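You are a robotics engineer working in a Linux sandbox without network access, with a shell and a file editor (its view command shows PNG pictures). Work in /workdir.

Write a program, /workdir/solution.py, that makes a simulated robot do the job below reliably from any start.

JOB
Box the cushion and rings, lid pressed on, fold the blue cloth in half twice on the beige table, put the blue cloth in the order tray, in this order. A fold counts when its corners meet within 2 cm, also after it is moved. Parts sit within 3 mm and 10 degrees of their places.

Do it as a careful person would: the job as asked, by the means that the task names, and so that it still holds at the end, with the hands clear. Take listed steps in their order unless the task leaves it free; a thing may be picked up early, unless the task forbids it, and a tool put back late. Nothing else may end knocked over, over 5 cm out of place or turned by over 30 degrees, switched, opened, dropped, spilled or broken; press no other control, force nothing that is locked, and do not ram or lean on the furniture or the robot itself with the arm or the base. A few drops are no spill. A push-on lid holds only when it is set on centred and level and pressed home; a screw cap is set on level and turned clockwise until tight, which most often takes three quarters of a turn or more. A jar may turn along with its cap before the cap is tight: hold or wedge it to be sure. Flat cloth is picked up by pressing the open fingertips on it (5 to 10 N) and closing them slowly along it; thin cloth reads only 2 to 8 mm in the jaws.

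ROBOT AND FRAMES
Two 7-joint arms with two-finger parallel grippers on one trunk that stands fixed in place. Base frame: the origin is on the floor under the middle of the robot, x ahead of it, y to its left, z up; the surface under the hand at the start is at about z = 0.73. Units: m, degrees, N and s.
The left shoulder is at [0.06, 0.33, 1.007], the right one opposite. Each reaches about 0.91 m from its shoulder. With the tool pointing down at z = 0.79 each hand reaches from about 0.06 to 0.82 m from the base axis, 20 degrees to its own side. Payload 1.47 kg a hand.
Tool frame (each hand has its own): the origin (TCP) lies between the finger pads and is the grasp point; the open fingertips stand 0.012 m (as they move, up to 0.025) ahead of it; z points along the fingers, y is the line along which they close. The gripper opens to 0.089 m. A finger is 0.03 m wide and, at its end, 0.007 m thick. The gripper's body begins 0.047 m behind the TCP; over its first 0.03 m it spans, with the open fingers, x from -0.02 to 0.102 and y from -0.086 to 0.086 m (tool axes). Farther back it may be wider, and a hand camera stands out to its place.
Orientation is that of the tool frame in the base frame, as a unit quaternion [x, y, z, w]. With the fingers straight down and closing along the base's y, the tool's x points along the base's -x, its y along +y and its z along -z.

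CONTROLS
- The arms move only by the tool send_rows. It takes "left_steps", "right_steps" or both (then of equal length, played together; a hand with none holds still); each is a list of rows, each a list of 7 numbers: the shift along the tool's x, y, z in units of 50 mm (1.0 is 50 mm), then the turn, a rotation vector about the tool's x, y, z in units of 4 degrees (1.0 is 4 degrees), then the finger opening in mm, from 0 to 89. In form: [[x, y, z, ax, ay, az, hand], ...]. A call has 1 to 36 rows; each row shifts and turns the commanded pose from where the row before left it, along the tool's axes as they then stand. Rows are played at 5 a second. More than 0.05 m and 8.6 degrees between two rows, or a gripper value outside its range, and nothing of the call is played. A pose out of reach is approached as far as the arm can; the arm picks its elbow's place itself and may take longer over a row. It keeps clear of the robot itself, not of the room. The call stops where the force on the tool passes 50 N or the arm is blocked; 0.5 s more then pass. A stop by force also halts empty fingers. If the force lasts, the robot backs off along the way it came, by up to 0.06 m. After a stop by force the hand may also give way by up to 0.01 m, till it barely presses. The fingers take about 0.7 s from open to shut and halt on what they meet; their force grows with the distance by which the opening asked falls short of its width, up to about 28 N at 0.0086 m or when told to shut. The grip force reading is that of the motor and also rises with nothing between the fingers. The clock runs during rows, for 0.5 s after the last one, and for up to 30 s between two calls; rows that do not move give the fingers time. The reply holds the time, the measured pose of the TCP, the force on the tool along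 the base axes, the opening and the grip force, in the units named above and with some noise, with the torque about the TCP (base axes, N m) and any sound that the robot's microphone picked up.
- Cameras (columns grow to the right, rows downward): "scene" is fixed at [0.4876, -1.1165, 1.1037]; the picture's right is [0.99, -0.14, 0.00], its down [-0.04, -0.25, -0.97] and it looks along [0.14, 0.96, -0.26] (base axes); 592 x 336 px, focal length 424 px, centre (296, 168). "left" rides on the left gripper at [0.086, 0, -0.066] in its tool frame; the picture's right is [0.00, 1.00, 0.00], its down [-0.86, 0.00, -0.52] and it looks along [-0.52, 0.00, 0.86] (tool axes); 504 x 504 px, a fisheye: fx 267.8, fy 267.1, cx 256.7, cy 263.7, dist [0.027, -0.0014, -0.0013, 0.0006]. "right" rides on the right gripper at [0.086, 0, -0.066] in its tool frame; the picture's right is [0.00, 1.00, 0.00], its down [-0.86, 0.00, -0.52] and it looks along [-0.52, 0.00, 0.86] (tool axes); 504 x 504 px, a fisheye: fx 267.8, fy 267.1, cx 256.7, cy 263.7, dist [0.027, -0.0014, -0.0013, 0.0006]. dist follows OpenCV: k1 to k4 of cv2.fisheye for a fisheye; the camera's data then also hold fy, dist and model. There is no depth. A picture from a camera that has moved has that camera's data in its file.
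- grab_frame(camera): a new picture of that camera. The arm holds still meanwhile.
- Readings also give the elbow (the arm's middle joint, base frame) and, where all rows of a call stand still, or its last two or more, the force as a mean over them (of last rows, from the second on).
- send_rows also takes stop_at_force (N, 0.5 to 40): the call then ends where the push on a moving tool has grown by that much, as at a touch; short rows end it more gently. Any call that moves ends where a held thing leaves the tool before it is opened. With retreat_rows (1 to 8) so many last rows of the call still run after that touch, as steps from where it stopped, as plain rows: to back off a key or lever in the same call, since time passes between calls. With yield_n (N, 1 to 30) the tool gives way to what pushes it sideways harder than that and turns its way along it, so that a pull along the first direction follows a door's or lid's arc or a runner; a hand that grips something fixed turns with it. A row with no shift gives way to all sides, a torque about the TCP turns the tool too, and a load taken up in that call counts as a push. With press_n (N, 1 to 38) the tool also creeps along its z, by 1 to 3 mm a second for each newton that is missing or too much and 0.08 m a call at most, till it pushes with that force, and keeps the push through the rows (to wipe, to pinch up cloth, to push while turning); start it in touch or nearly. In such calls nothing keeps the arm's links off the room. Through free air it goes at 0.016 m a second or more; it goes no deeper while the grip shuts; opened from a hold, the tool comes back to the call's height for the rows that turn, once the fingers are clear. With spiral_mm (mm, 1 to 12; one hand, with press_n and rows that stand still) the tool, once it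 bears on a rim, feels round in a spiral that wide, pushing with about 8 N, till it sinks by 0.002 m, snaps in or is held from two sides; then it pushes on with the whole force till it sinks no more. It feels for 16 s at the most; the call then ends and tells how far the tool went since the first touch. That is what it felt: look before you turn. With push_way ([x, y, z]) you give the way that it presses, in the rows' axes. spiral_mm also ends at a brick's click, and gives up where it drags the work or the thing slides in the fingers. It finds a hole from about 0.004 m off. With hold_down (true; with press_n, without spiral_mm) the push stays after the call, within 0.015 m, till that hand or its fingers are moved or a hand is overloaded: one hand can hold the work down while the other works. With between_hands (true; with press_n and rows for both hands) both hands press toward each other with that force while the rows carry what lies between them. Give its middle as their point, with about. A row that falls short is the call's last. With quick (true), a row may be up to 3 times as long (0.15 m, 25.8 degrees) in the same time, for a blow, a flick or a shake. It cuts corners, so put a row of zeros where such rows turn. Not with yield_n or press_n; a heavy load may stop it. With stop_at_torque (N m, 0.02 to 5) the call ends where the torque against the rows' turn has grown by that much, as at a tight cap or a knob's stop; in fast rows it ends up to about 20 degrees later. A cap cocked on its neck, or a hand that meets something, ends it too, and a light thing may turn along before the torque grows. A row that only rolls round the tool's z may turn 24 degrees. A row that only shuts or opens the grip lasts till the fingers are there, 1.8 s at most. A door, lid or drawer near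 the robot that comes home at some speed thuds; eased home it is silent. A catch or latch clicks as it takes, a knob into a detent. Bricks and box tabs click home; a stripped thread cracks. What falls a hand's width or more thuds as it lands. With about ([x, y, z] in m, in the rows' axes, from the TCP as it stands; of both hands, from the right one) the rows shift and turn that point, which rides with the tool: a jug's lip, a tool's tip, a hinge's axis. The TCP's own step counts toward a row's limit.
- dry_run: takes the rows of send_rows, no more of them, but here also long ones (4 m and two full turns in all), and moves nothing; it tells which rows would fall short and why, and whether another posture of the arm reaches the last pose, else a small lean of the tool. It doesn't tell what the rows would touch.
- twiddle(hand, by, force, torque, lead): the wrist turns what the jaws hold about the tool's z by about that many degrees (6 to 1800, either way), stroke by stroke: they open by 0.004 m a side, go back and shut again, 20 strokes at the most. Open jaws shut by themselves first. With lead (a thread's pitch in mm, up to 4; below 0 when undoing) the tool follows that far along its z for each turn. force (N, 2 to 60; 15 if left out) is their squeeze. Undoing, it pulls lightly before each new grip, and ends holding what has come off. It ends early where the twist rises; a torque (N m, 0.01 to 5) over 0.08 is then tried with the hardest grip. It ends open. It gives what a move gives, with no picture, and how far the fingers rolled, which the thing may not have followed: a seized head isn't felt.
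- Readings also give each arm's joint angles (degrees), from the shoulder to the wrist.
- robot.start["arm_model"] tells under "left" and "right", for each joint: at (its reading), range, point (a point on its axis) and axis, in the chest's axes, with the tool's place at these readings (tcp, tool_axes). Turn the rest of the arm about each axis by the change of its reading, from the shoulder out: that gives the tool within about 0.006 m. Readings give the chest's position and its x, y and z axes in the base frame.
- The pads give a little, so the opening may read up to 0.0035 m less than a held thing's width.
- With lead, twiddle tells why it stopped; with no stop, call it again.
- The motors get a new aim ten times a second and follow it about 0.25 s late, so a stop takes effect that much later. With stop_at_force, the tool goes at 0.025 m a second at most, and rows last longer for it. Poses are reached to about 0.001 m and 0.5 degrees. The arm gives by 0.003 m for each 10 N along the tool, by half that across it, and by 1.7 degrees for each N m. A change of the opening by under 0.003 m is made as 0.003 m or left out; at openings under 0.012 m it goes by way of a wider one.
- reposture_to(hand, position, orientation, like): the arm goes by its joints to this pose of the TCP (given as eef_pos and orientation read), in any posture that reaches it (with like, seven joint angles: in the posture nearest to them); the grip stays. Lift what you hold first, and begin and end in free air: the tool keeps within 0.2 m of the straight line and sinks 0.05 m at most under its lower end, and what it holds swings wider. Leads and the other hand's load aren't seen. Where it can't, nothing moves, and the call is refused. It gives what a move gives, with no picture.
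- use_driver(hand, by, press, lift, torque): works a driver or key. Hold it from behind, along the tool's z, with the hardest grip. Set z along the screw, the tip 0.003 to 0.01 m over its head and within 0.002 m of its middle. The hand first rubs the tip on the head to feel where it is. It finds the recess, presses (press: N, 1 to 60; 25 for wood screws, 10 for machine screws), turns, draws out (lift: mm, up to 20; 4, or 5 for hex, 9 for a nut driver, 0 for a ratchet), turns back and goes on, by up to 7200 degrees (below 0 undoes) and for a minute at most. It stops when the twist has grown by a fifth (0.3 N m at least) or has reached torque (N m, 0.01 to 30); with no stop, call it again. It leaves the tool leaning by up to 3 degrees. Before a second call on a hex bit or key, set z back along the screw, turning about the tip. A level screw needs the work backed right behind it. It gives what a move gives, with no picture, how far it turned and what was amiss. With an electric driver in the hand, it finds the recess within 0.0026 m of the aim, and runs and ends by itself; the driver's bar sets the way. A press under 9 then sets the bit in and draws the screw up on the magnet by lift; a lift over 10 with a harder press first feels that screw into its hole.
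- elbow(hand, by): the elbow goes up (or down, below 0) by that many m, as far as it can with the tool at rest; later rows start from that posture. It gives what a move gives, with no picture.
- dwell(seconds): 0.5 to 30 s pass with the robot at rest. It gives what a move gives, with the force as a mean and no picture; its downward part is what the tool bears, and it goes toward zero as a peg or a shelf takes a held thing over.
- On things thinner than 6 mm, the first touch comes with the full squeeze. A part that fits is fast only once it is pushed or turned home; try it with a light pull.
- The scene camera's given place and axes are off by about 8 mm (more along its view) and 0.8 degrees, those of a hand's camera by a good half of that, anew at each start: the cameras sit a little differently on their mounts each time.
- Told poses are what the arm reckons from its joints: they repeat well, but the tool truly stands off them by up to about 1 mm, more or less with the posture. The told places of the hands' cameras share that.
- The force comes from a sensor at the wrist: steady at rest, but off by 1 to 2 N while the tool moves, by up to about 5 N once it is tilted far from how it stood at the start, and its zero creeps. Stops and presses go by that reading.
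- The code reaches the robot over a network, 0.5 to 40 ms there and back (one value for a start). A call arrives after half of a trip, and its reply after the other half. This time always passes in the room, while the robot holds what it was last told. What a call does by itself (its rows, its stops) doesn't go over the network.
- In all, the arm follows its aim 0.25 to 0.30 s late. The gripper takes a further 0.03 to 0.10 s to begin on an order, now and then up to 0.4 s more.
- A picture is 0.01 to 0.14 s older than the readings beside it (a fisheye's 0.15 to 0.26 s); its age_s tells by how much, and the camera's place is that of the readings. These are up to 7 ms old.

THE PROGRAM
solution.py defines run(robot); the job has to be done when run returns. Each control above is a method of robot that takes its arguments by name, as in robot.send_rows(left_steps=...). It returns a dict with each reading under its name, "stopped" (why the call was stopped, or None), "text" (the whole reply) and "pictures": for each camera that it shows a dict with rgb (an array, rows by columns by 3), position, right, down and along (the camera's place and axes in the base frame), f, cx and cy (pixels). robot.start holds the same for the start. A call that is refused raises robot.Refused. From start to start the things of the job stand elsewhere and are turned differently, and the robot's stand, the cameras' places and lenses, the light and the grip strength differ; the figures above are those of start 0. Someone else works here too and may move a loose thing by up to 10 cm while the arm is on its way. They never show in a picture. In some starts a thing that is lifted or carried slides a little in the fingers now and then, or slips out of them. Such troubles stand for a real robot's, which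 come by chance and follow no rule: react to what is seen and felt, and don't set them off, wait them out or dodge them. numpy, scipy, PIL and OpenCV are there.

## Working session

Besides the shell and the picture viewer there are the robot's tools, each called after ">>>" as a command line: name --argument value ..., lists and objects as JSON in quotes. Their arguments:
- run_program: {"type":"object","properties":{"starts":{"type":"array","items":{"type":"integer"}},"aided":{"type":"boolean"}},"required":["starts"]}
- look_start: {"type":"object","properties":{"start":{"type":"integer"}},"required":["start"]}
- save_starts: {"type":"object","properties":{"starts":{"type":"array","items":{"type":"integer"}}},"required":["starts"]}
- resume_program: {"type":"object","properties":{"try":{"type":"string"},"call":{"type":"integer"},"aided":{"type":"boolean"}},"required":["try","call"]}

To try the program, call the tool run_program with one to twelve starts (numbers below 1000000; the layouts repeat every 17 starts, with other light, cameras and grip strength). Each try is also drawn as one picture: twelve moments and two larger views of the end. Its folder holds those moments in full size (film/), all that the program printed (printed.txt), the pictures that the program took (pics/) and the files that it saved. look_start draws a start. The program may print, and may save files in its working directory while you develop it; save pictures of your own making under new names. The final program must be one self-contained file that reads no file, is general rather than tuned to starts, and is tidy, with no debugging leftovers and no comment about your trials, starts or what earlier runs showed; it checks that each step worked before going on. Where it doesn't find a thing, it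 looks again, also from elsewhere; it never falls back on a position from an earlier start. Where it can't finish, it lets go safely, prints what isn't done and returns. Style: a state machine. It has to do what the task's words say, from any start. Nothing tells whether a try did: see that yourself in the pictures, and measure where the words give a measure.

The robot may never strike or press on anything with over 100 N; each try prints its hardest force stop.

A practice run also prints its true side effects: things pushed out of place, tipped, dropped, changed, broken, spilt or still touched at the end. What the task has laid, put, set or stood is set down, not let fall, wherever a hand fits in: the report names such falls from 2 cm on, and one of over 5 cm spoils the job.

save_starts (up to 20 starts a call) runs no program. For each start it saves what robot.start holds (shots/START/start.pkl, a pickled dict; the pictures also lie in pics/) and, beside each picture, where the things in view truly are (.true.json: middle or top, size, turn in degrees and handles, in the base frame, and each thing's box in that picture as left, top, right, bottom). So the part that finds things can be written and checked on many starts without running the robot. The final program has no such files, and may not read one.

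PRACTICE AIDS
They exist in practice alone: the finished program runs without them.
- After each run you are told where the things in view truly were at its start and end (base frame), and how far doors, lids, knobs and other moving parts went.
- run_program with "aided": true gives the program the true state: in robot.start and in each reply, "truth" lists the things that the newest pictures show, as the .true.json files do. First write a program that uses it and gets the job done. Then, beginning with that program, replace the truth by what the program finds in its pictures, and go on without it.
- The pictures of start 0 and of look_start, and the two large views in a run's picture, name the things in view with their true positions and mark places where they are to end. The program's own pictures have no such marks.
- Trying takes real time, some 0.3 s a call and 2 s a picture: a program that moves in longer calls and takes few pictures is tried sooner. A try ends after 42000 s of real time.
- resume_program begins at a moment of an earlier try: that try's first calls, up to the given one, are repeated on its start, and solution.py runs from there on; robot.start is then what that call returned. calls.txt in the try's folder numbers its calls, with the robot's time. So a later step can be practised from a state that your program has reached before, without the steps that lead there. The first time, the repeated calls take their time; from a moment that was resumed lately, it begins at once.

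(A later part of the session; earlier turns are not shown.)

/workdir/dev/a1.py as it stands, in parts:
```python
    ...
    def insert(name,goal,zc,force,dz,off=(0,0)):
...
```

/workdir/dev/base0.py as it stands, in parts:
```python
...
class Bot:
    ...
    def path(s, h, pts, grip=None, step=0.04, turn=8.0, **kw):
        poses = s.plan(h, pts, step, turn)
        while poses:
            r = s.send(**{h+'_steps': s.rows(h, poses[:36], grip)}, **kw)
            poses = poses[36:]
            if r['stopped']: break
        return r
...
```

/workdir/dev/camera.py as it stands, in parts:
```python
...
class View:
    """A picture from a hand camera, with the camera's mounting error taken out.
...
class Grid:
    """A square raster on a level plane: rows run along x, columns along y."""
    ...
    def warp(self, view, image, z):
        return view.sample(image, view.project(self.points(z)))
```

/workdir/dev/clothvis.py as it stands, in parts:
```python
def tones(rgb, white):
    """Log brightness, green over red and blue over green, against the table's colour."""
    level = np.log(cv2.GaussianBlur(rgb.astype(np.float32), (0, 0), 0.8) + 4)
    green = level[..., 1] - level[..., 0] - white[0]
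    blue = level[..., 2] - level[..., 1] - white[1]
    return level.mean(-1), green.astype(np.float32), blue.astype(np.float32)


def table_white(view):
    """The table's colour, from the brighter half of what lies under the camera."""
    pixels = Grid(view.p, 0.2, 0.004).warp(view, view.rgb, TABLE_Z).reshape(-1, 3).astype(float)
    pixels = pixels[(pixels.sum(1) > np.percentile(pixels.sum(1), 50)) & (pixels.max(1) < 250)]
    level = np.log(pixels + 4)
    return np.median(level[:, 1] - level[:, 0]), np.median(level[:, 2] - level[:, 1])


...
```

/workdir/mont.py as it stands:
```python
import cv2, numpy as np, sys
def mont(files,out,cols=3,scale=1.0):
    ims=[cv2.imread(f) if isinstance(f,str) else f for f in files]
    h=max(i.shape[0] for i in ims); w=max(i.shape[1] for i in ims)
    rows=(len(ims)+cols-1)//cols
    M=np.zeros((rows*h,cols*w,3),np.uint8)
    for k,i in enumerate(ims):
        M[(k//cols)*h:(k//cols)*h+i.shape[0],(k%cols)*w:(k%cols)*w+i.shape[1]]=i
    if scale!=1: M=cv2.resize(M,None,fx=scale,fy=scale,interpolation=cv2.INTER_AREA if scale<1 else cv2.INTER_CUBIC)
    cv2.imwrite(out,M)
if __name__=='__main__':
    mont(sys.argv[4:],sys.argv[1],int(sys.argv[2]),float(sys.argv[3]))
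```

```bash
cd /workdir && sed -e "s/'box': \[[^]]*\]//g; s/'size': \[[^]]*\], //g; s/'name': //g; s/'foot_top_z'/z/g; s/'centre': //g" runs/011_start0/log.txt | cut -c1-330 | head -50; echo; sed -e "s/'box': \[[^]]*\]//g; s/'size': \[[^]]*\], //g; s/'name': //g; s/'foot_top_z'/z/g; s/'centre': //g" runs/011_start14/log.txt | cut -c1-300
```

```text
spot [ 0.556 -0.318]
{'ring box', [0.346, -0.172, 0.746], 'yaw': 132.0, 'tilt': 10, z: [0.73, 0.762]}
down t 21.2 [0.3458, -0.1719, 0.7653] F [ 0.22 -0.32  0.1 ] M [0.07, 0.05, 0.0] w 0.064 0.0 None {"right joints allow a turn about the tool's z of": [90.0, -250.0], 'stops so far': '1, the hardest at 50 N'}
shut t 23.3 [0.3461, -0.1716, 0.7653] F [-0.13 -0.45  1.57] M [0.06, -0.04, 0.01] w 0.0445 26.8 None {"right joints allow a turn about the tool's z of": [90.0, -250.0], 'stops so far': '1, the hardest at 50 N'}
lifted t 24.8 [0.3456, -0.1722, 0.7954] F [ 0.05 -0.26  0.24] M [0.04, 0.03, 0.0] w 0.0445 27.2 None {"right joints allow a turn about the tool's z of": [100.0, -260.0], 'stops so far': '1, the hardest at 50 N'}
{'ring box', [0.556, -0.318, 0.748], 'yaw': -180.0, 'tilt': 9, z: [0.733, 0.764]} [{'ring box', [0.556, -0.318, 0.748], 'yaw': -180.0, 'tilt': 9, z: [0.733, 0.764]}] [{'ring cushion', [0.556, -0.238, 0.742], 'yaw': -166.0, 'tilt': 0, z: [0.73, 0.754]}]
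box touch t 29.5 [0.5572, -0.3172, 0.7575] F [ 0.5 -0.1  0.8] M [0.09, 0.02, 0.02] w 0.0437 25.4 stopped in row 6 (right hand): the force on the tool changed by as much as was asked; the commanded pose now lies on the row's line, as far along as the tool got {"right joints allow a turn about the tool's z of": [210.0, -220.0], 's
box pressed t 30.6 [0.5574, -0.3175, 0.7572] F [-2.51 -0.66  8.7 ] M [0.32, 0.09, 0.08] w 0.0437 25.9 None {"right joints allow a turn about the tool's z of": [210.0, -220.0], 'stops so far': '1, the hardest at 50 N'}
{'ring box', [0.557, -0.317, 0.738], 'yaw': -180.0, 'tilt': 1, z: [0.73, 0.746]} [{'ring box', [0.557, -0.317, 0.738], 'yaw': -180.0, 'tilt': 1, z: [0.73, 0.746]}] [{'ring cushion', [0.556, -0.238, 0.742], 'yaw': -166.0, 'tilt': 0, z: [0.73, 0.754]}]
{'ring box', [0.557, -0.317, 0.738], 'yaw': -180.0, 'tilt': 0, z: [0.73, 0.746]}
{'ring cushion', [0.556, -0.238, 0.742], 'yaw': -166.0, 'tilt': 0, z: [0.73, 0.754]}
down t 40.8 [0.5557, -0.2382, 0.7693] F [ 0.33 -0.37  0.01] M [0.05, 0.06, 0.01] w 0.0556 0.1 None {"right joints allow a turn about the tool's z of": [220.0, -210.0], 'stops so far': '1, the hardest at 50 N'}
shut t 43.6 [0.5556, -0.2382, 0.7693] F [ 0.36 -0.49 -0.01] M [0.08, 0.06, 0.01] w 0.0369 27.5 None {"right joints allow a turn about the tool's z of": [220.0, -210.0], 'stops so far': '1, the hardest at 50 N'}
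lifted t 45.1 [0.5551, -0.2379, 0.7991] F [ 0.19 -0.47  0.15] M [0.07, 0.04, 0.01] w 0.0369 27.2 None {"right joints allow a turn about the tool's z of": [220.0, -210.0], 'stops so far': '1, the hardest at 50 N'}
{'ring cushion', [0.558, -0.318, 0.775], 'yaw': -180.0, 'tilt': 0, z: [0.762, 0.787]} [{'ring box', [0.557, -0.317, 0.738], 'yaw': -180.0, 'tilt': 0, z: [0.73, 0.746]}] [{'ring cushion', [0.558, -0.318, 0.775], 'yaw': -180.0, 'tilt': 0, z: [0.762, 0.787]}]
aim [ 0.5565 -0.318 ] nominal z 0.77198
ring cushion touch t 50.2 [0.5566, -0.3177, 0.7852] F [ 0.  -0.5  1.1] M [0.01, 0.0, 0.0] w 0.0369 26.7 stopped in row 7 (right hand): the force on the tool changed by as much as was asked; the commanded pose now lies on the row's line, as far along as the tool got {"right joints allow a turn about the tool's z of": [210.0, -220
{'ring cushion', [0.558, -0.318, 0.758], 'yaw': -180.0, 'tilt': 0, z: [0.746, 0.77]} [{'ring box', [0.557, -0.317, 0.738], 'yaw': -180.0, 'tilt': 0, z: [0.73, 0.746]}] [{'ring cushion', [0.558, -0.318, 0.758], 'yaw': -180.0, 'tilt': 0, z: [0.746, 0.77]}]
ring cushion pressed 8 t 51.9 [0.5579, -0.3178, 0.785] F [-0.61 -0.49  7.5 ] M [-0.09, 0.35, 0.01] w 0.0369 27.7 None {"right joints allow a turn about the tool's z of": [210.0, -220.0], 'stops so far': '1, the hardest at 50 N'}
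ring cushion pressed 20 t 53.7 [0.5596, -0.3178, 0.7848] F [-3.03 -0.87 17.98] M [-0.2, 0.69, -0.07] w 0.0369 28.2 None {"right joints allow a turn about the tool's z of": [210.0, -220.0], 'stops so far': '1, the hardest at 50 N'}
{'ring cushion', [0.561, -0.318, 0.758], 'yaw': 180.0, 'tilt': 0, z: [0.746, 0.77]} [{'ring box', [0.56, -0.317, 0.738], 'yaw': -180.0, 'tilt': 0, z: [0.73, 0.746]}] [{'ring cushion', [0.561, -0.318, 0.758], 'yaw': 180.0, 'tilt': 0, z: [0.746, 0.77]}]
{'ring cushion', [0.56, -0.318, 0.758], 'yaw': 180.0, 'tilt': 0, z: [0.746, 0.77]} [{'ring box', [0.56, -0.317, 0.738], 'yaw': -180.0, 'tilt': 0, z: [0.73, 0.746]}]
touch cushion t 59.3 [0.5573, -0.3169, 0.7925] F [1.  0.  3.6] M [0.09, 0.09, 0.01] w 0.02 0.1 stopped in row 3 (right hand): the force on the tool changed by as much as was asked; the commanded pose now lies on the row's line, as far along as the tool got {"right joints allow a turn about the tool's z of": [210.0, -220.0], 'sto
push 10 t 60.8 [0.557, -0.3193, 0.7924] F [-1.85 -1.64  9.07] M [-0.07, -0.03, -0.02] w 0.0203 1.0 None {"right joints allow a turn about the tool's z of": [210.0, -220.0], 'stops so far': '1, the hardest at 50 N'}
push 30 t 62.8 [0.5604, -0.3151, 0.7846] F [-3.79  1.31 22.29] M [0.18, 0.34, 0.1] w 0.0244 7.0 None {"right joints allow a turn about the tool's z of": [210.0, -220.0], 'stops so far': '1, the hardest at 50 N'}
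{'ring cushion', [0.563, -0.315, 0.752], 'yaw': -180.0, 'tilt': 20, z: [0.734, 0.769]} [{'ring box', [0.562, -0.316, 0.738], 'yaw': -180.0, 'tilt': 0, z: [0.73, 0.746]}]
{'copper ring', [0.394, -0.297, 0.75], 'yaw': -97.0, 'tilt': 0, z: [0.739, 0.761]}
down t 71.6 [0.3943, -0.2974, 0.7771] F [ 0.36 -0.32  0.32] M [0.01, 0.04, 0.0] w 0.0265 0.1 None {"right joints allow a turn about the tool's z of": [250.0, -100.0], 'stops so far': '1, the hardest at 50 N'}
shut t 74.0 [0.394, -0.2974, 0.7771] F [ 0.24 -0.38  0.32] M [0.07, 0.02, 0.01] w 0.0081 22.5 None {"right joints allow a turn about the tool's z of": [250.0, -100.0], 'stops so far': '1, the hardest at 50 N'}
lifted t 75.5 [0.3938, -0.2973, 0.8069] F [ 0.26 -0.33  0.28] M [0.04, 0.08, 0.0] w 0.0081 22.4 None {"right joints allow a turn about the tool's z of": [250.0, -140.0], 'stops so far': '1, the hardest at 50 N'}
{'copper ring', [0.538, -0.318, 0.794], 'yaw': 180.0, 'tilt': 1, z: [0.783, 0.805]} [{'ring box', [0.562, -0.316, 0.738], 'yaw': -180.0, 'tilt': 0, z: [0.73, 0.746]}] [{'ring cushion', [0.563, -0.315, 0.752], 'yaw': -180.0, 'tilt': 20, z: [0.734, 0.769]}]
aim [ 0.5364 -0.318 ] nominal z 0.791
copper ring touch t 82.2 [0.5368, -0.3177, 0.8042] F [-0.1 -0.2  0.8] M [0.03, 0.05, 0.0] w 0.0081 22.8 stopped in row 7 (right hand): the force on the tool changed by as much as was asked; the commanded pose now lies on the row's line, as far along as the tool got {"right joints allow a turn about the tool's z of": [210.0, -180
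{'copper ring', [0.537, -0.318, 0.777], 'yaw': 180.0, 'tilt': 1, z: [0.766, 0.788]} [{'ring box', [0.563, -0.316, 0.738], 'yaw': -180.0, 'tilt': 0, z: [0.73, 0.746]}] [{'ring cushion', [0.563, -0.315, 0.752], 'yaw': -180.0, 'tilt': 20, z: [0.734, 0.769]}]
copper ring pressed 8 t 83.9 [0.5376, -0.3173, 0.8041] F [-1.49 -0.27  7.15] M [-0.01, 0.08, 0.0] w 0.0081 22.5 None {"right joints allow a turn about the tool's z of": [210.0, -180.0], 'stops so far': '1, the hardest at 50 N'}
copper ring pressed 15 t 85.6 [0.5386, -0.3165, 0.8037] F [-4.21  0.07 14.38] M [0.02, 0.19, -0.01] w 0.0081 22.5 None {"right joints allow a turn about the tool's z of": [210.0, -180.0], 'stops so far': '1, the hardest at 50 N'}
{'copper ring', [0.539, -0.317, 0.777], 'yaw': 180.0, 'tilt': 1, z: [0.766, 0.788]} [{'ring box', [0.563, -0.316, 0.738], 'yaw': -180.0, 'tilt': 0, z: [0.73, 0.746]}] [{'ring cushion', [0.564, -0.315, 0.751], 'yaw': -180.0, 'tilt': 20, z: [0.734, 0.769]}]
[{'copper ring', [0.538, -0.279, 0.734], 'yaw': 178.0, 'tilt': 90, z: [0.73, 0.738]}, {'copper ring', [0.593, -0.387, 0.741], 'yaw': 5.0, 'tilt': 0, z: [0.73, 0.752]}, {'copper ring', [0.251, -0.288, 0.741], 'yaw': -143.0, 'tilt': 0, z: [0.73, 0.752]}]
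{'copper ring', [0.593, -0.387, 0.741], 'yaw': 5.0, 'tilt': 0, z: [0.73, 0.752]}
down t 94.9 [0.5928, -0.3868, 0.7675] F [ 0.31 -0.55  0.32] M [0.06, 0.06, 0.01] w 0.026 0.0 None {"right joints allow a turn about the tool's z of": [220.0, -200.0], 'stops so far': '1, the hardest at 50 N'}
shut t 97.4 [0.5928, -0.3869, 0.7676] F [ 0.31 -0.59  0.46] M [0.09, 0.06, 0.01] w 0.0081 22.7 None {"right joints allow a turn about the tool's z of": [220.0, -200.0], 'stops so far': '1, the hardest at 50 N'}
lifted t 99.0 [0.593, -0.3865, 0.7978] F [ 0.37 -0.3   0.45] M [0.03, 0.08, 0.01] w 0.0081 22.8 None {"right joints allow a turn about the tool's z of": [220.0, -200.0], 'stops so far': '1, the hardest at 50 N'}
{'copper ring', [0.563, -0.318, 0.794], 'yaw': 0.0, 'tilt': 1, z: [0.783, 0.805]} [{'ring box', [0.563, -0.317, 0.738], 'yaw': -179.0, 'tilt': 0, z: [0.73, 0.746]}] [{'ring cushion', [0.564, -0.316, 0.752], 'yaw': -179.0, 'tilt': 20, z: [0.734, 0.769]}]
aim [ 0.5629 -0.318 ] nominal z 0.791
copper ring touch t 104.1 [0.5632, -0.318, 0.8038] F [ 0.1 -0.3  1.4] M [0.04, 0.06, 0.01] w 0.0081 22.1 stopped in row 7 (right hand): the force on the tool changed by as much as was asked; the commanded pose now lies on the row's line, as far along as the tool got {"right joints allow a turn about the tool's z of": [210.0, -18
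{'copper ring', [0.564, -0.318, 0.777], 'yaw': 0.0, 'tilt': 1, z: [0.766, 0.788]} [{'ring box', [0.564, -0.317, 0.738], 'yaw': -179.0, 'tilt': 0, z: [0.73, 0.746]}] [{'ring cushion', [0.564, -0.316, 0.752], 'yaw': -179.0, 'tilt': 20, z: [0.734, 0.769]}]
copper ring pressed 8 t 105.8 [0.5637, -0.3178, 0.8037] F [-1.24 -0.31  6.83] M [0.02, 0.1, 0.01] w 0.0081 22.0 None {"right joints allow a turn about the tool's z of": [210.0, -210.0], 'stops so far': '1, the hardest at 50 N'}
copper ring pressed 15 t 107.5 [0.5643, -0.3173, 0.8036] F [-4.06  0.57 14.33] M [0.05, 0.24, 0.0] w 0.0081 22.0 None {"right joints allow a turn about the tool's z of": [210.0, -210.0], 'stops so far': '1, the hardest at 50 N'}
{'copper ring', [0.565, -0.318, 0.777], 'yaw': 0.0, 'tilt': 1, z: [0.766, 0.788]} [{'ring box', [0.564, -0.317, 0.738], 'yaw': -179.0, 'tilt': 0, z: [0.73, 0.746]}] [{'ring cushion', [0.565, -0.316, 0.751], 'yaw': -179.0, 'tilt': 20, z: [0.734, 0.769]}]
[{'copper ring', [0.538, -0.279, 0.734], 'yaw': 178.0, 'tilt': 90, z: [0.73, 0.738]}, {'copper ring', [0.565, -0.27, 0.741], 'yaw': -1.0, 'tilt': 173, z: [0.729, 0.753]}, {'copper ring', [0.251, -0.288, 0.741], 'yaw': -143.0, 'tilt': 0, z: [0.73, 0.752]}]

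spot [ 0.626 -0.138]
{'ring box', [0.43, 0.023, 0.738], 'yaw': -92.0, 'tilt': 0, z: [0.73, 0.746]}
down t 25.2 [0.4306, 0.023, 0.7574] F [-0.4   0.04 -0.03] M [0.02, -0.05, 0.0] w 0.064 0.1 None {"right joints allow a turn about the tool's z of": [260.0, -170.0]}
shut t 27.1 [0.4306, 0.023, 0.7576] F [-0.45 -0.03  0.08] M [-0.01, -0.06, 0.01] w 0.0432 27.0 None {"right joints allow a turn about the tool's z of": [260.0, -170.0]}
lifted t 28.7 [0.4301, 0.0226, 0.7873] F [-0.26  0.02 -0.14] M [0.01, -0.03, -0.01] w 0.0432 26.7 None {"right joints allow a turn about the tool's z of": [260.0, -170.0]}
{'ring box', [0.626, -0.139, 0.744], 'yaw': -180.0, 'tilt': 1, z: [0.736, 0.753]} [{'ring box', [0.626, -0.139, 0.744], 'yaw': -180.0, 'tilt': 1, z: [0.736, 0.753]}] [{'ring cushion', [0.624, -0.26, 0.742], 'yaw': -126.0, 'tilt': 0, z: [0.73, 0.754]}]
box touch t 34.4 [0.6261, -0.1382, 0.7627] F [0.  0.2 0.5] M [0.0, 0.0, 0.0] w 0.0432 26.8 stopped in row 5 (right hand): the force on the tool changed by as much as was asked; the commanded pose now lies on the row's line, as far along as the tool got {"right joints allow a turn about the tool's z 
box pressed t 35.6 [0.6282, -0.1374, 0.7626] F [-1.57  0.14  7.  ] M [0.1, -0.39, 0.01] w 0.0432 26.6 None {"right joints allow a turn about the tool's z of": [190.0, -230.0]}
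{'ring box', [0.629, -0.138, 0.738], 'yaw': 180.0, 'tilt': 0, z: [0.73, 0.746]} [{'ring box', [0.629, -0.138, 0.738], 'yaw': 180.0, 'tilt': 0, z: [0.73, 0.746]}] [{'ring cushion', [0.624, -0.26, 0.742], 'yaw': -126.0, 'tilt': 0, z: [0.73, 0.754]}]
{'ring box', [0.629, -0.138, 0.738], 'yaw': 180.0, 'tilt': 0, z: [0.73, 0.746]}
{'ring cushion', [0.624, -0.26, 0.742], 'yaw': -126.0, 'tilt': 0, z: [0.73, 0.754]}
down t 47.5 [0.6236, -0.2615, 0.7698] F [-0.41  0.38  0.83] M [-0.03, -0.03, 0.01] w 0.056 0.0 None {"right joints allow a turn about the tool's z of": [250.0, -160.0]}
shut t 49.7 [0.6236, -0.2616, 0.7699] F [-0.16  0.27  0.56] M [-0.04, -0.04, 0.01] w 0.0372 27.1 None {"right joints allow a turn about the tool's z of": [250.0, -160.0]}
lifted t 51.3 [0.6237, -0.2612, 0.7999] F [-0.07 -0.07 -0.02] M [0.02, 0.01, 0.0] w 0.0372 27.3 None {"right joints allow a turn about the tool's z of": [250.0, -160.0]}
{'ring cushion', [0.631, -0.139, 0.774], 'yaw': -180.0, 'tilt': 0, z: [0.762, 0.786]} [{'ring box', [0.629, -0.138, 0.738], 'yaw': 180.0, 'tilt': 0, z: [0.73, 0.746]}] [{'ring cushion', [0.631, -0.139, 0.774], 'yaw': -180.0, 'tilt': 0, z: [0.762, 0.786]}]
aim [ 0.6267 -0.138 ] nominal z 0.77198
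ring cushion touch t 57.6 [0.6274, -0.1382, 0.7859] F [-0.3 -0.3  1.2] M [0.03, 0.04, 0.0] w 0.0372 27.6 stopped in row 7 (right hand): the force on the tool changed by as much as was asked; the commanded pose now lies on the row's line, as far along as the tool got {"right joints allow a turn about
{'ring cushion', [0.629, -0.139, 0.758], 'yaw': -180.0, 'tilt': 0, z: [0.746, 0.77]} [{'ring box', [0.629, -0.138, 0.738], 'yaw': 180.0, 'tilt': 0, z: [0.73, 0.746]}] [{'ring cushion', [0.629, -0.139, 0.758], 'yaw': -180.0, 'tilt': 0, z: [0.746, 0.77]}]
ring cushion pressed 8 t 59.4 [0.6284, -0.1378, 0.7856] F [-0.71 -0.35  7.21] M [-0.18, 0.41, 0.01] w 0.0372 27.4 None {"right joints allow a turn about the tool's z of": [190.0, -220.0]}
ring cushion pressed 20 t 61.1 [0.6301, -0.1371, 0.7855] F [-4.26 -1.39 18.17] M [-0.11, 0.22, -0.08] w 0.0368 27.5 None {"right joints allow a turn about the tool's z of": [190.0, -220.0]}
{'ring cushion', [0.632, -0.138, 0.758], 'yaw': -180.0, 'tilt': 0, z: [0.746, 0.77]} [{'ring box', [0.631, -0.138, 0.738], 'yaw': 180.0, 'tilt': 0, z: [0.73, 0.746]}] [{'ring cushion', [0.632, -0.138, 0.758], 'yaw': -180.0, 'tilt': 0, z: [0.746, 0.77]}]
{'ring cushion', [0.632, -0.138, 0.746], 'yaw': 180.0, 'tilt': 0, z: [0.734, 0.758]} [{'ring box', [0.631, -0.138, 0.738], 'yaw': 180.0, 'tilt': 0, z: [0.73, 0.746]}]
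touch cushion t 67.3 [0.6262, -0.1376, 0.7833] F [-0.2 -0.1  0.7] M [0.03, -0.02, 0.01] w 0.0196 0.1 stopped in row 5 (right hand): the force on the tool changed by as much as was asked; the commanded pose now lies on the row's line, as far along as the tool got {"right joints allow a turn about the
push 10 t 68.8 [0.6271, -0.1368, 0.7829] F [-2.82 -0.89  8.72] M [0.02, 0.18, 0.02] w 0.0196 0.4 None {"right joints allow a turn about the tool's z of": [190.0, -220.0]}
push 30 t 70.3 [0.6289, -0.1362, 0.7828] F [-8.43 -2.44 26.16] M [-0.29, 0.51, -0.03] w 0.0204 2.1 None {"right joints allow a turn about the tool's z of": [190.0, -220.0]}
{'ring cushion', [0.635, -0.137, 0.746], 'yaw': 180.0, 'tilt': 0, z: [0.734, 0.758]} [{'ring box', [0.634, -0.137, 0.738], 'yaw': 180.0, 'tilt': 0, z: [0.73, 0.746]}]
{'copper ring', [0.419, -0.231, 0.75], 'yaw': 83.0, 'tilt': 0, z: [0.739, 0.761]}
down t 79.8 [0.4197, -0.2308, 0.7773] F [0.25 0.3  0.39] M [-0.02, 0.05, 0.01] w 0.026 0.0 None {"right joints allow a turn about the tool's z of": [240.0, -110.0]}
shut t 86.4 [0.4197, -0.2308, 0.7774] F [0.23 0.2  0.43] M [-0.02, 0.02, 0.01] w 0.008 6.8 None {"right joints allow a turn about the tool's z of": [240.0, -110.0]}
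lifted t 87.9 [0.4192, -0.2307, 0.8073] F [0.1  0.21 0.06] M [-0.03, 0.03, 0.01] w 0.008 6.8 None {"right joints allow a turn about the tool's z of": [240.0, -100.0]}
{'copper ring', [0.609, -0.139, 0.788], 'yaw': 0.0, 'tilt': 1, z: [0.777, 0.799]} [{'ring box', [0.634, -0.137, 0.738], 'yaw': 180.0, 'tilt': 0, z: [0.73, 0.746]}] [{'ring cushion', [0.635, -0.137, 0.746], 'yaw': 180.0, 'tilt': 0, z: [0.734, 0.758]}]
aim [ 0.6092 -0.138 ] nominal z 0.785
copper ring touch t 95.0 [0.6093, -0.1378, 0.796] F [-0.2  0.   0.5] M [-0.01, -0.01, 0.01] w 0.008 6.2 stopped in row 9 (right hand): the force on the tool changed by as much as was asked; the commanded pose now lies on the row's line, as far along as the tool got {"right joints allow a turn about 
{'copper ring', [0.61, -0.138, 0.769], 'yaw': 0.0, 'tilt': 1, z: [0.758, 0.78]} [{'ring box', [0.635, -0.137, 0.738], 'yaw': 180.0, 'tilt': 0, z: [0.73, 0.746]}] [{'ring cushion', [0.635, -0.137, 0.746], 'yaw': 180.0, 'tilt': 0, z: [0.734, 0.758]}]
copper ring pressed 8 t 96.8 [0.6105, -0.1371, 0.7954] F [-1.37 -0.25  6.26] M [-0.01, -0.01, 0.0] w 0.008 7.0 None {"right joints allow a turn about the tool's z of": [190.0, -230.0]}
copper ring pressed 15 t 98.5 [0.6107, -0.138, 0.7829] F [-1.81 -0.53  7.73] M [0.0, 0.2, 0.0] w 0.008 6.7 None {"right joints allow a turn about the tool's z of": [190.0, -230.0]}
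{'copper ring', [0.61, -0.139, 0.763], 'yaw': 0.0, 'tilt': 1, z: [0.752, 0.774]} [{'ring box', [0.636, -0.138, 0.738], 'yaw': -180.0, 'tilt': 0, z: [0.73, 0.746]}] [{'ring cushion', [0.637, -0.138, 0.746], 'yaw': -180.0, 'tilt': 0, z: [0.734, 0.758]}]
[{'copper ring', [0.61, -0.138, 0.758], 'yaw': 0.0, 'tilt': 0, z: [0.747, 0.769]}, {'copper ring', [0.426, -0.147, 0.75], 'yaw': -30.0, 'tilt': 0, z: [0.739, 0.761]}, {'copper ring', [0.278, -0.159, 0.741], 'yaw': 119.0, 'tilt': 0, z: [0.73, 0.752]}]
{'copper ring', [0.426, -0.147, 0.75], 'yaw': -30.0, 'tilt': 0, z: [0.739, 0.761]}
down t 108.1 [0.4263, -0.1471, 0.7774] F [-0.09 -0.13  0.16] M [0.02, -0.02, 0.01] w 0.026 0.1 None {"right joints allow a turn about the tool's z of": [120.0, -270.0]}
shut t 109.9 [0.4263, -0.1471, 0.7775] F [-0.18 -0.19  0.2 ] M [0.03, -0.02, 0.02] w 0.008 22.4 None {"right joints allow a turn about the tool's z of": [120.0, -270.0]}
lifted t 111.5 [0.4262, -0.1467, 0.8077] F [-0.24  0.08 -0.03] M [-0.01, -0.01, 0.0] w 0.008 22.4 None {"right joints allow a turn about the tool's z of": [120.0, -230.0]}
{'copper ring', [0.635, -0.139, 0.787], 'yaw': 0.0, 'tilt': 2, z: [0.776, 0.798]} [{'ring box', [0.636, -0.138, 0.738], 'yaw': -180.0, 'tilt': 0, z: [0.73, 0.746]}] [{'ring cushion', [0.637, -0.138, 0.746], 'yaw': -180.0, 'tilt': 0, z: [0.734, 0.758]}]
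aim [ 0.6357 -0.138 ] nominal z 0.785
copper ring touch t 117.4 [0.6361, -0.1376, 0.7955] F [-0.2 -0.1  0. ] M [0.02, -0.03, 0.02] w 0.008 22.1 stopped in row 9 (right hand): the force on the tool changed by as much as was asked; the commanded pose now lies on the row's line, as far along as the tool got {"right joints allow a turn abou
{'copper ring', [0.635, -0.138, 0.768], 'yaw': 0.0, 'tilt': 2, z: [0.757, 0.779]} [{'ring box', [0.636, -0.138, 0.738], 'yaw': -180.0, 'tilt': 0, z: [0.73, 0.746]}] [{'ring cushion', [0.637, -0.138, 0.746], 'yaw': -180.0, 'tilt': 0, z: [0.734, 0.758]}]
copper ring pressed 8 t 119.2 [0.637, -0.1371, 0.7854] F [-0.98 -0.42  3.68] M [-0.02, 0.07, 0.01] w 0.008 22.5 None {"right joints allow a turn about the tool's z of": [180.0, -220.0]}
copper ring pressed 15 t 120.9 [0.6379, -0.1365, 0.7851] F [-4.46 -1.68 14.08] M [-0.05, 0.19, 0.03] w 0.008 22.1 None {"right joints allow a turn about the tool's z of": [180.0, -220.0]}
{'copper ring', [0.637, -0.137, 0.758], 'yaw': 0.0, 'tilt': 0, z: [0.747, 0.769]} [{'ring box', [0.637, -0.138, 0.738], 'yaw': -180.0, 'tilt': 0, z: [0.73, 0.746]}] [{'ring cushion', [0.638, -0.138, 0.746], 'yaw': -180.0, 'tilt': 0, z: [0.734, 0.758]}]
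[{'copper ring', [0.61, -0.138, 0.758], 'yaw': 1.0, 'tilt': 0, z: [0.747, 0.769]}, {'copper ring', [0.637, -0.137, 0.758], 'yaw': 0.0, 'tilt': 0, z: [0.747, 0.769]}, {'copper ring', [0.278, -0.159, 0.741], 'yaw': 119.0, 'tilt': 0, z: [0.73, 0.752]}]
{'copper ring', [0.278, -0.159, 0.741], 'yaw': 119.0, 'tilt': 0, z: [0.73, 0.752]}
down t 133.3 [0.2778, -0.1583, 0.7677] F [0.19 0.08 0.28] M [-0.01, 0.0, 0.01] w 0.0256 0.0 None {"right joints allow a turn about the tool's z of": [260.0, -90.0]}
shut t 139.9 [0.2778, -0.1583, 0.7677] F [0.06 0.14 0.31] M [-0.03, 0.01, 0.0] w 0.008 7.8 None {"right joints allow a turn about the tool's z of": [260.0, -90.0]}
lifted t 141.4 [0.2777, -0.1589, 0.7977] F [ 0.07 -0.12 -0.07] M [0.03, 0.02, 0.01] w 0.008 8.3 None {"right joints allow a turn about the tool's z of": [280.0, -140.0]}
{'copper ring', [0.661, -0.138, 0.789], 'yaw': 0.0, 'tilt': 3, z: [0.777, 0.8]} [{'ring box', [0.637, -0.138, 0.738], 'yaw': -180.0, 'tilt': 0, z: [0.73, 0.746]}] [{'ring cushion', [0.638, -0.138, 0.746], 'yaw': -180.0, 'tilt': 0, z: [0.734, 0.758]}]
aim [ 0.6608 -0.138 ] nominal z 0.785
copper ring touch t 149.3 [0.6617, -0.1376, 0.797] F [-0.1  0.2  0.3] M [0.0, -0.02, 0.01] w 0.008 7.6 stopped in row 8 (right hand): the force on the tool changed by as much as was asked; the commanded pose now lies on the row's line, as far along as the tool got {"right joints allow a turn about t
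{'copper ring', [0.661, -0.139, 0.769], 'yaw': 0.0, 'tilt': 4, z: [0.757, 0.78]} [{'ring box', [0.638, -0.138, 0.738], 'yaw': -180.0, 'tilt': 0, z: [0.73, 0.746]}] [{'ring cushion', [0.638, -0.138, 0.746], 'yaw': -180.0, 'tilt': 0, z: [0.734, 0.758]}]
copper ring pressed 8 t 151.1 [0.6612, -0.1383, 0.7849] F [-0.53  0.11  1.99] M [-0.03, -0.02, 0.01] w 0.008 7.9 None {"right joints allow a turn about the tool's z of": [180.0, -220.0]}
copper ring pressed 15 t 152.8 [0.6633, -0.1379, 0.7828] F [-3.04 -1.52 11.57] M [-0.07, 0.29, 0.02] w 0.008 27.4 None {"right joints allow a turn about the tool's z of": [180.0, -220.0]}
{'copper ring', [0.662, -0.139, 0.758], 'yaw': 0.0, 'tilt': 6, z: [0.746, 0.77]} [{'ring box', [0.636, -0.138, 0.738], 'yaw': -180.0, 'tilt': 0, z: [0.73, 0.746]}] [{'ring cushion', [0.635, -0.138, 0.746], 'yaw': -180.0, 'tilt': 0, z: [0.734, 0.758]}]
[{'copper ring', [0.609, -0.138, 0.758], 'yaw': 0.0, 'tilt': 1, z: [0.747, 0.769]}, {'copper ring', [0.636, -0.138, 0.758], 'yaw': 0.0, 'tilt': 0, z: [0.747, 0.769]}, {'copper ring', [0.662, -0.139, 0.758], 'yaw': 0.0, 'tilt': 0, z: [0.747, 0.769]}]
{'ring box lid', [0.501, -0.113, 0.754], 'yaw': 41.0, 'tilt': 0, z: [0.739, 0.77]}
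down t 163.0 [0.5006, -0.1132, 0.7744] F [0.14 0.2  0.35] M [-0.03, 0.0, 0.01] w 0.064 0.1 None {"right joints allow a turn about the tool's z of": [230.0, -200.0]}
shut t 165.0 [0.5006, -0.1132, 0.7746] F [0.03 0.18 0.55] M [0.01, 0.02, -0.01] w 0.0436 27.1 None {"right joints allow a turn about the tool's z of": [230.0, -200.0]}
lifted t 166.5 [0.5009, -0.1131, 0.8044] F [-0.19 -0.19  0.15] M [0.02, -0.04, 0.0] w 0.0436 26.6 None {"right joints allow a turn about the tool's z of": [230.0, -200.0]}
{'ring box lid', [0.63, -0.139, 0.792], 'yaw': 0.0, 'tilt': 0, z: [0.776, 0.808]} [{'ring box', [0.636, -0.138, 0.738], 'yaw': -180.0, 'tilt': 0, z: [0.73, 0.746]}] [{'ring cushion', [0.635, -0.139, 0.746], 'yaw': -180.0, 'tilt': 0, z: [0.734, 0.758]}]
aim [ 0.6278 -0.138 ] nominal z 0.7822399999999999
ring box lid touch t 172.9 [0.6285, -0.1371, 0.793] F [-0.2  0.2  0.6] M [-0.01, -0.05, 0.01] w 0.044 27.7 stopped in row 9 (right hand): the force on the tool changed by as much as was asked; the commanded pose now lies on the row's line, as far along as the tool got {"right joints allow a turn abo
{'ring box lid', [0.63, -0.138, 0.773], 'yaw': 0.0, 'tilt': 0, z: [0.758, 0.789]} [{'ring box', [0.635, -0.138, 0.738], 'yaw': -180.0, 'tilt': 0, z: [0.73, 0.746]}] [{'ring cushion', [0.634, -0.138, 0.746], 'yaw': -180.0, 'tilt': 0, z: [0.734, 0.758]}]
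ring box lid pressed 8 t 174.7 [0.6288, -0.1368, 0.7929] F [-1.13 -0.3   6.45] M [0.04, -0.13, 0.0] w 0.044 27.6 None {"right joints allow a turn about the tool's z of": [180.0, -220.0]}
ring box lid pressed 36 t 176.4 [0.6334, -0.1354, 0.7904] F [-7.99 -2.79 27.74] M [-0.07, 0.1, -0.11] w 0.044 27.9 None {"right joints allow a turn about the tool's z of": [180.0, -220.0]}
{'ring box lid', [0.634, -0.136, 0.773], 'yaw': 0.0, 'tilt': 0, z: [0.758, 0.789]} [{'ring box', [0.639, -0.136, 0.738], 'yaw': -180.0, 'tilt': 0, z: [0.73, 0.746]}] [{'ring cushion', [0.638, -0.137, 0.746], 'yaw': -180.0, 'tilt': 0, z: [0.734, 0.758]}]
[{'ring box', [0.639, -0.137, 0.738], 'yaw': -180.0, 'tilt': 0, z: [0.73, 0.746]}, {'ring cushion', [0.639, -0.137, 0.746], 'yaw': -180.0, 'tilt': 0, z: [0.734, 0.758]}, {'copper ring', [0.612, -0.137, 0.758], 'yaw': 0.0, 'tilt': 1, z: [0.747, 0.769]}, {'copper ring', [0.639, -0.137, 0.758], 'yaw': 
touch lid t 182.6 [0.6273, -0.1378, 0.8091] F [-0.3 -0.4  0.5] M [0.04, -0.05, 0.0] w 0.02 0.0 stopped in row 5 (right hand): the force on the tool changed by as much as was asked; the commanded pose now lies on the row's line, as far along as the tool got {"right joints allow a turn about the tool'
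push 10 t 184.3 [0.6278, -0.1376, 0.8088] F [-2.96 -1.16  8.66] M [-0.02, -0.12, 0.0] w 0.02 0.0 None {"right joints allow a turn about the tool's z of": [190.0, -220.0]}
push 38 t 186.1 [0.6326, -0.1355, 0.8083] F [-9.41 -2.89 30.14] M [-0.32, -0.42, -0.04] w 0.0216 3.4 None {"right joints allow a turn about the tool's z of": [190.0, -220.0]}
[{'ring box', [0.639, -0.137, 0.738], 'yaw': 180.0, 'tilt': 0, z: [0.73, 0.746]}, {'ring cushion', [0.638, -0.137, 0.746], 'yaw': 180.0, 'tilt': 0, z: [0.734, 0.758]}, {'copper ring', [0.612, -0.137, 0.758], 'yaw': 0.0, 'tilt': 2, z: [0.747, 0.769]}, {'copper ring', [0.639, -0.137, 0.758], 'yaw': 0.
```

```bash
cd /workdir
head -12 runs/011_start0/calls.txt | cut -c1-260; python3 - <<'EOF'
import pickle
d=pickle.load(open('runs/011_start0/a1.pkl','rb'))
for t,p,T,r in d[:5]: print(t,r['time'],r['right_eef_pos'],r['right_joint angles'],r['left_eef_pos'],r['stopped'],r['right_elbow'])
EOF
```

```text
1 5.7 s send_rows
2 5.7 s grab_frame
3 8.8 s send_rows
4 8.8 s grab_frame
5 14.3 s send_rows
6 14.3 s grab_frame
7 16.9 s send_rows
8 16.9 s grab_frame
9 18.4 s send_rows
10 18.4 s grab_frame
11 19.1 s send_rows
12 21.2 s send_rows
survey0 5.7 [0.3635, -0.2522, 1.0191] [31.4, -33.6, -13.5, 137.8, -7.7, 75.2, 16.7] [0.3051, 0.5349, 0.9993] stopped in row 26 (left hand): the force on the tool passed its limit at 50 N (the readings are from after the stop); the commanded pose is now the measured one [-0.036, -0.403, 1.279]
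survey1 8.8 [0.4497, -0.1496, 1.0004] [48.8, -9.3, -22.6, 120.6, -3.8, 68.4, -62.1] [0.3053, 0.5347, 0.9997] None [0.076, -0.3431, 1.3041]
survey2 14.3 [0.4501, -0.3495, 0.9998] [17.9, -17.6, -18.7, 128.6, -5.9, 68.0, 92.3] [0.3053, 0.5347, 0.9996] None [0.026, -0.3589, 1.301]
ring box look 16.9 [0.3665, -0.1945, 0.8212] [32.2, -10.3, -8.6, 155.3, -2.7, 35.0, 73.8] [0.3052, 0.5347, 0.9996] None [0.063, -0.3368, 1.3051]
ring box look 18.4 [0.3655, -0.1941, 0.821] [31.7, -10.5, -8.0, 155.5, -2.6, 34.8, 74.3] [0.3053, 0.5347, 0.9996] None [0.0621, -0.337, 1.305]
```

View /workdir/runs/011_start0/film.png

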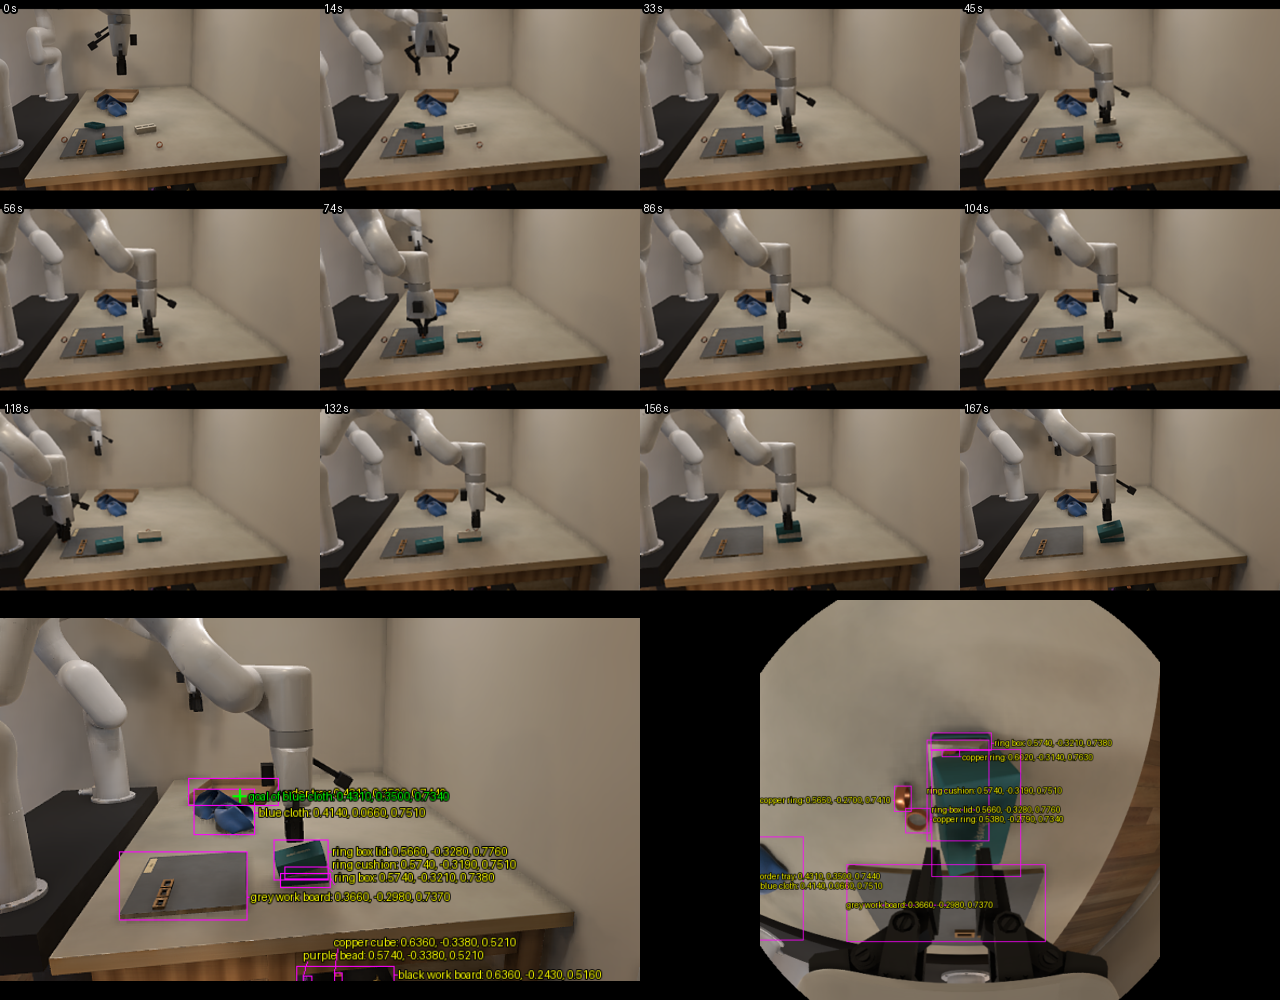

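```bash
cd /workdir && python3 - <<'EOF'
import pickle,cv2
from mont import mont
d=pickle.load(open('runs/011_start14/a1.pkl','rb'))
print([(i,t[0]) for i,t in enumerate(d)])
ims=[]
for i in (4,5,10,12,13,14,15,18,21,22,23,44,45,47,48,49):
    if i<len(d):
        im=d[i][1]['rgb'][90:420,110:400,::-1].copy(); cv2.putText(im,f'{i} {d[i][0]}',(3,12),0,0.45,(0,255,255),1); ims.append(im)
mont(ims,'v/a.png',6,1.1)
EOF
```

```text
[(0, 'survey0'), (1, 'survey1'), (2, 'survey2'), (3, 'ring box look'), (4, 'ring box look'), (5, 'ring box pre'), (6, 'ring box held'), (7, 'ring box above'), (8, 'ring box above'), (9, 'box placed'), (10, 'ring cushion look'), (11, 'ring cushion look'), (12, 'ring cushion pre'), (13, 'ring cushion held'), (14, 'ring cushion above'), (15, 'ring cushion above'), (16, 'ring cushion above'), (17, 'cushion placed'), (18, 'cushion pushed'), (19, 'copper ring look'), (20, 'copper ring look'), (21, 'copper ring pre'), (22, 'copper ring held'), (23, 'copper ring above'), (24, 'copper ring above'), (25, 'copper ring above'), (26, 'ring placed'), (27, 'copper ring look'), (28, 'copper ring look'), (29, 'copper ring pre'), (30, 'copper ring held'), (31, 'copper ring above'), (32, 'copper ring above'), (33, 'copper ring above'), (34, 'ring placed'), (35, 'copper ring look'), (36, 'copper ring look'), (37, 'copper ring pre'), (38, 'copper ring held'), (39, 'copper ring above'), (40, 'copper ring above'), (41, 'copper ring above'), (42, 'ring placed'), (43, 'ring box lid look'), (44, 'ring box lid look'), (45, 'ring box lid pre'), (46, 'ring box lid held'), (47, 'ring box lid above'), (48, 'ring box lid above'), (49, 'ring box lid above'), (50, 'lid placed'), (51, 'lid pushed')]
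```

View /workdir/v/a.png

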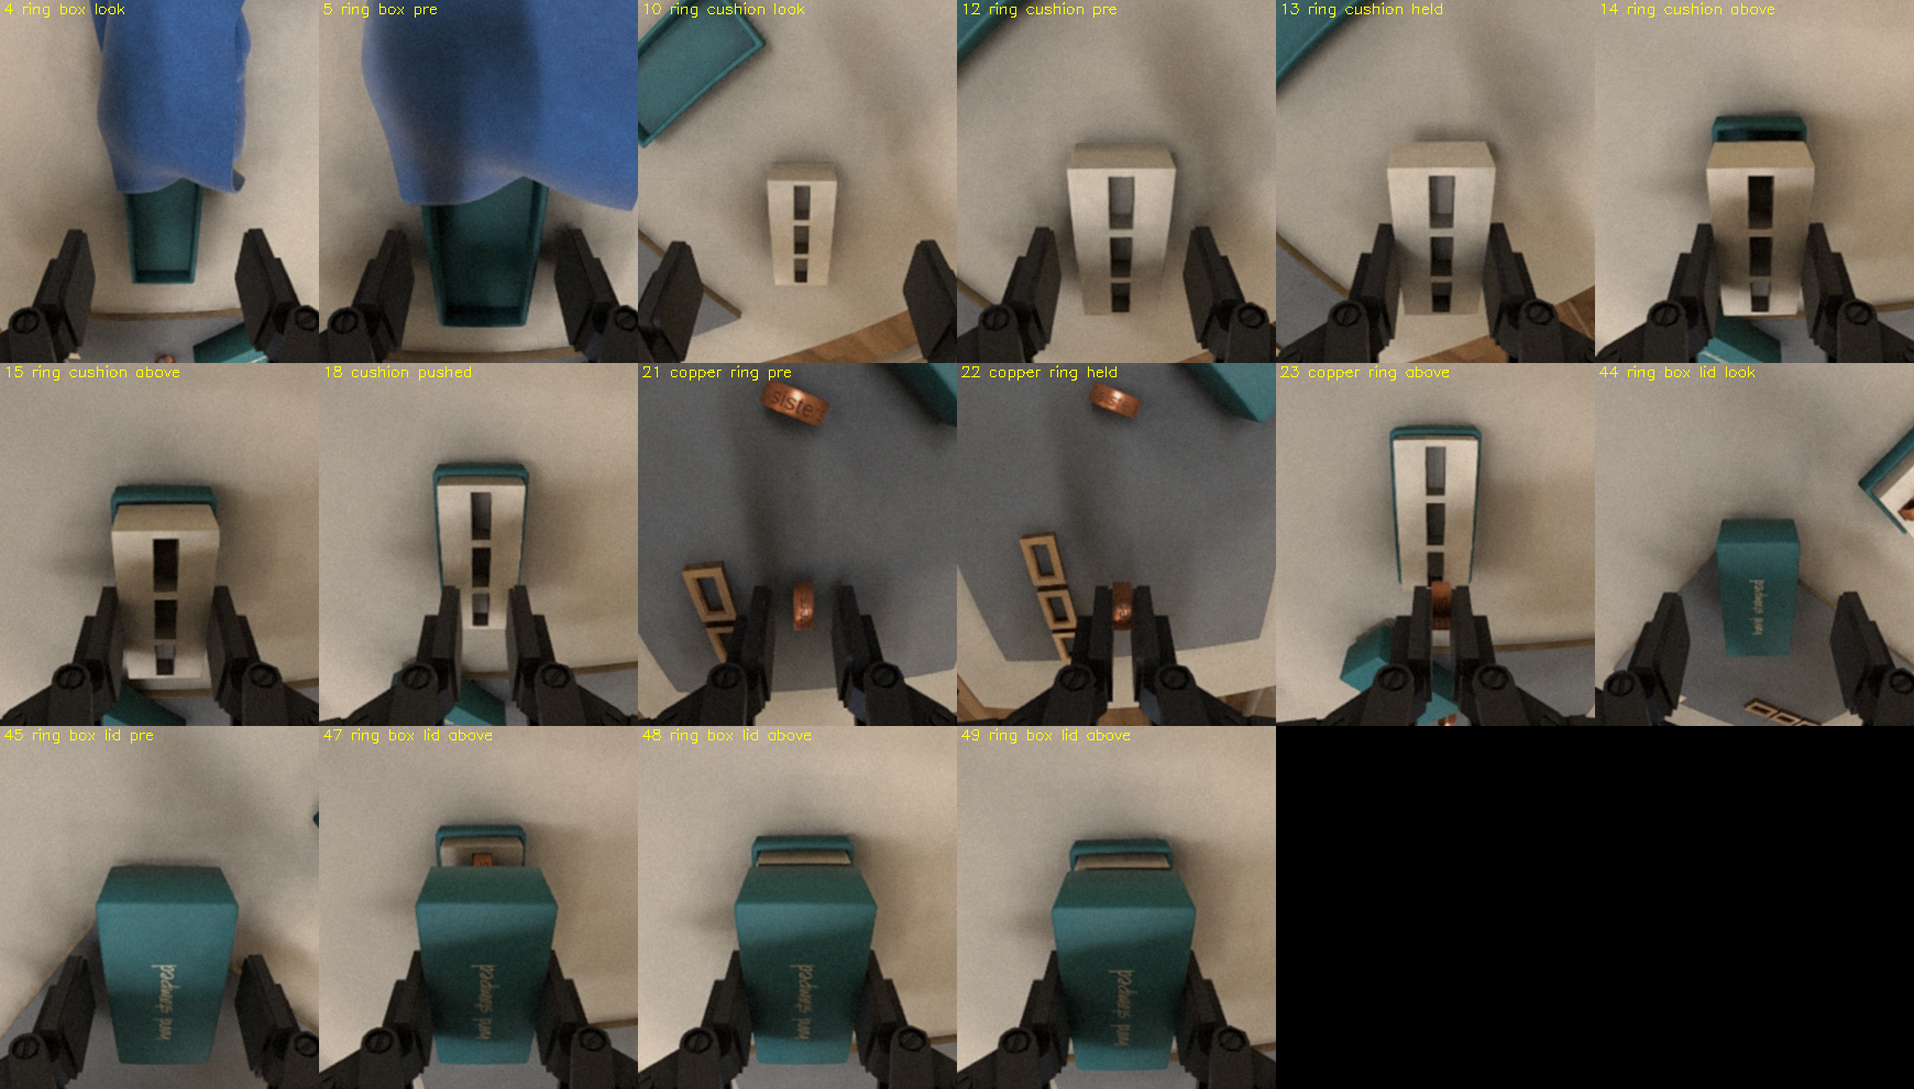

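```bash
cd /workdir && cat > dev/t_c2.py <<'EOF'
import sys; sys.path.insert(0,'/workdir')
import pickle, json
exec(open('dev/motion.py').read()); exec(open('dev/camera.py').read()); TABLE_Z=0.73
from mont import mont
for r in ('011_start0','011_start14'):
    d=pickle.load(open(f'runs/{r}/a1.pkl','rb'))
    print([tuple(np.round(table_white(View(x[1])),2).tolist()) for x in d[::5]])
ims=[]
for i in (0,3,8,10,13,16):
    s=pickle.load(open(f'shots/{i}/start.pkl','rb')); v=View(s['pictures']['right']); w=table_white(v)
    T=json.load(open(f'shots/{i}/pics/000_right.true.json'))['things']; b=[t for t in T if t['name']=='grey work board'][0]
    g=Grid(b['centre'],0.16,0.001); L,G,B=[g.warp(v,t,0.745) for t in tones(v.rgb,w)]
    ims+=[g.warp(v,v.rgb,0.745)[...,::-1],cv2.applyColorMap(np.clip(-G*255/0.8,0,255).astype(np.uint8),cv2.COLORMAP_JET),cv2.applyColorMap(np.clip((B-G)*255/0.6+100,0,255).astype(np.uint8),cv2.COLORMAP_JET)]
mont(ims,'v/a.png',6,1.0)
EOF
python3 dev/t_c2.py
```

```text
Traceback (most recent call last):
  File "/workdir/dev/t_c2.py", line 7, in <module>
    print([tuple(np.round(table_white(View(x[1])),2).tolist()) for x in d[::5]])
                          ^^^^^^^^^^^
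NameError: name 'table_white' is not defined
```

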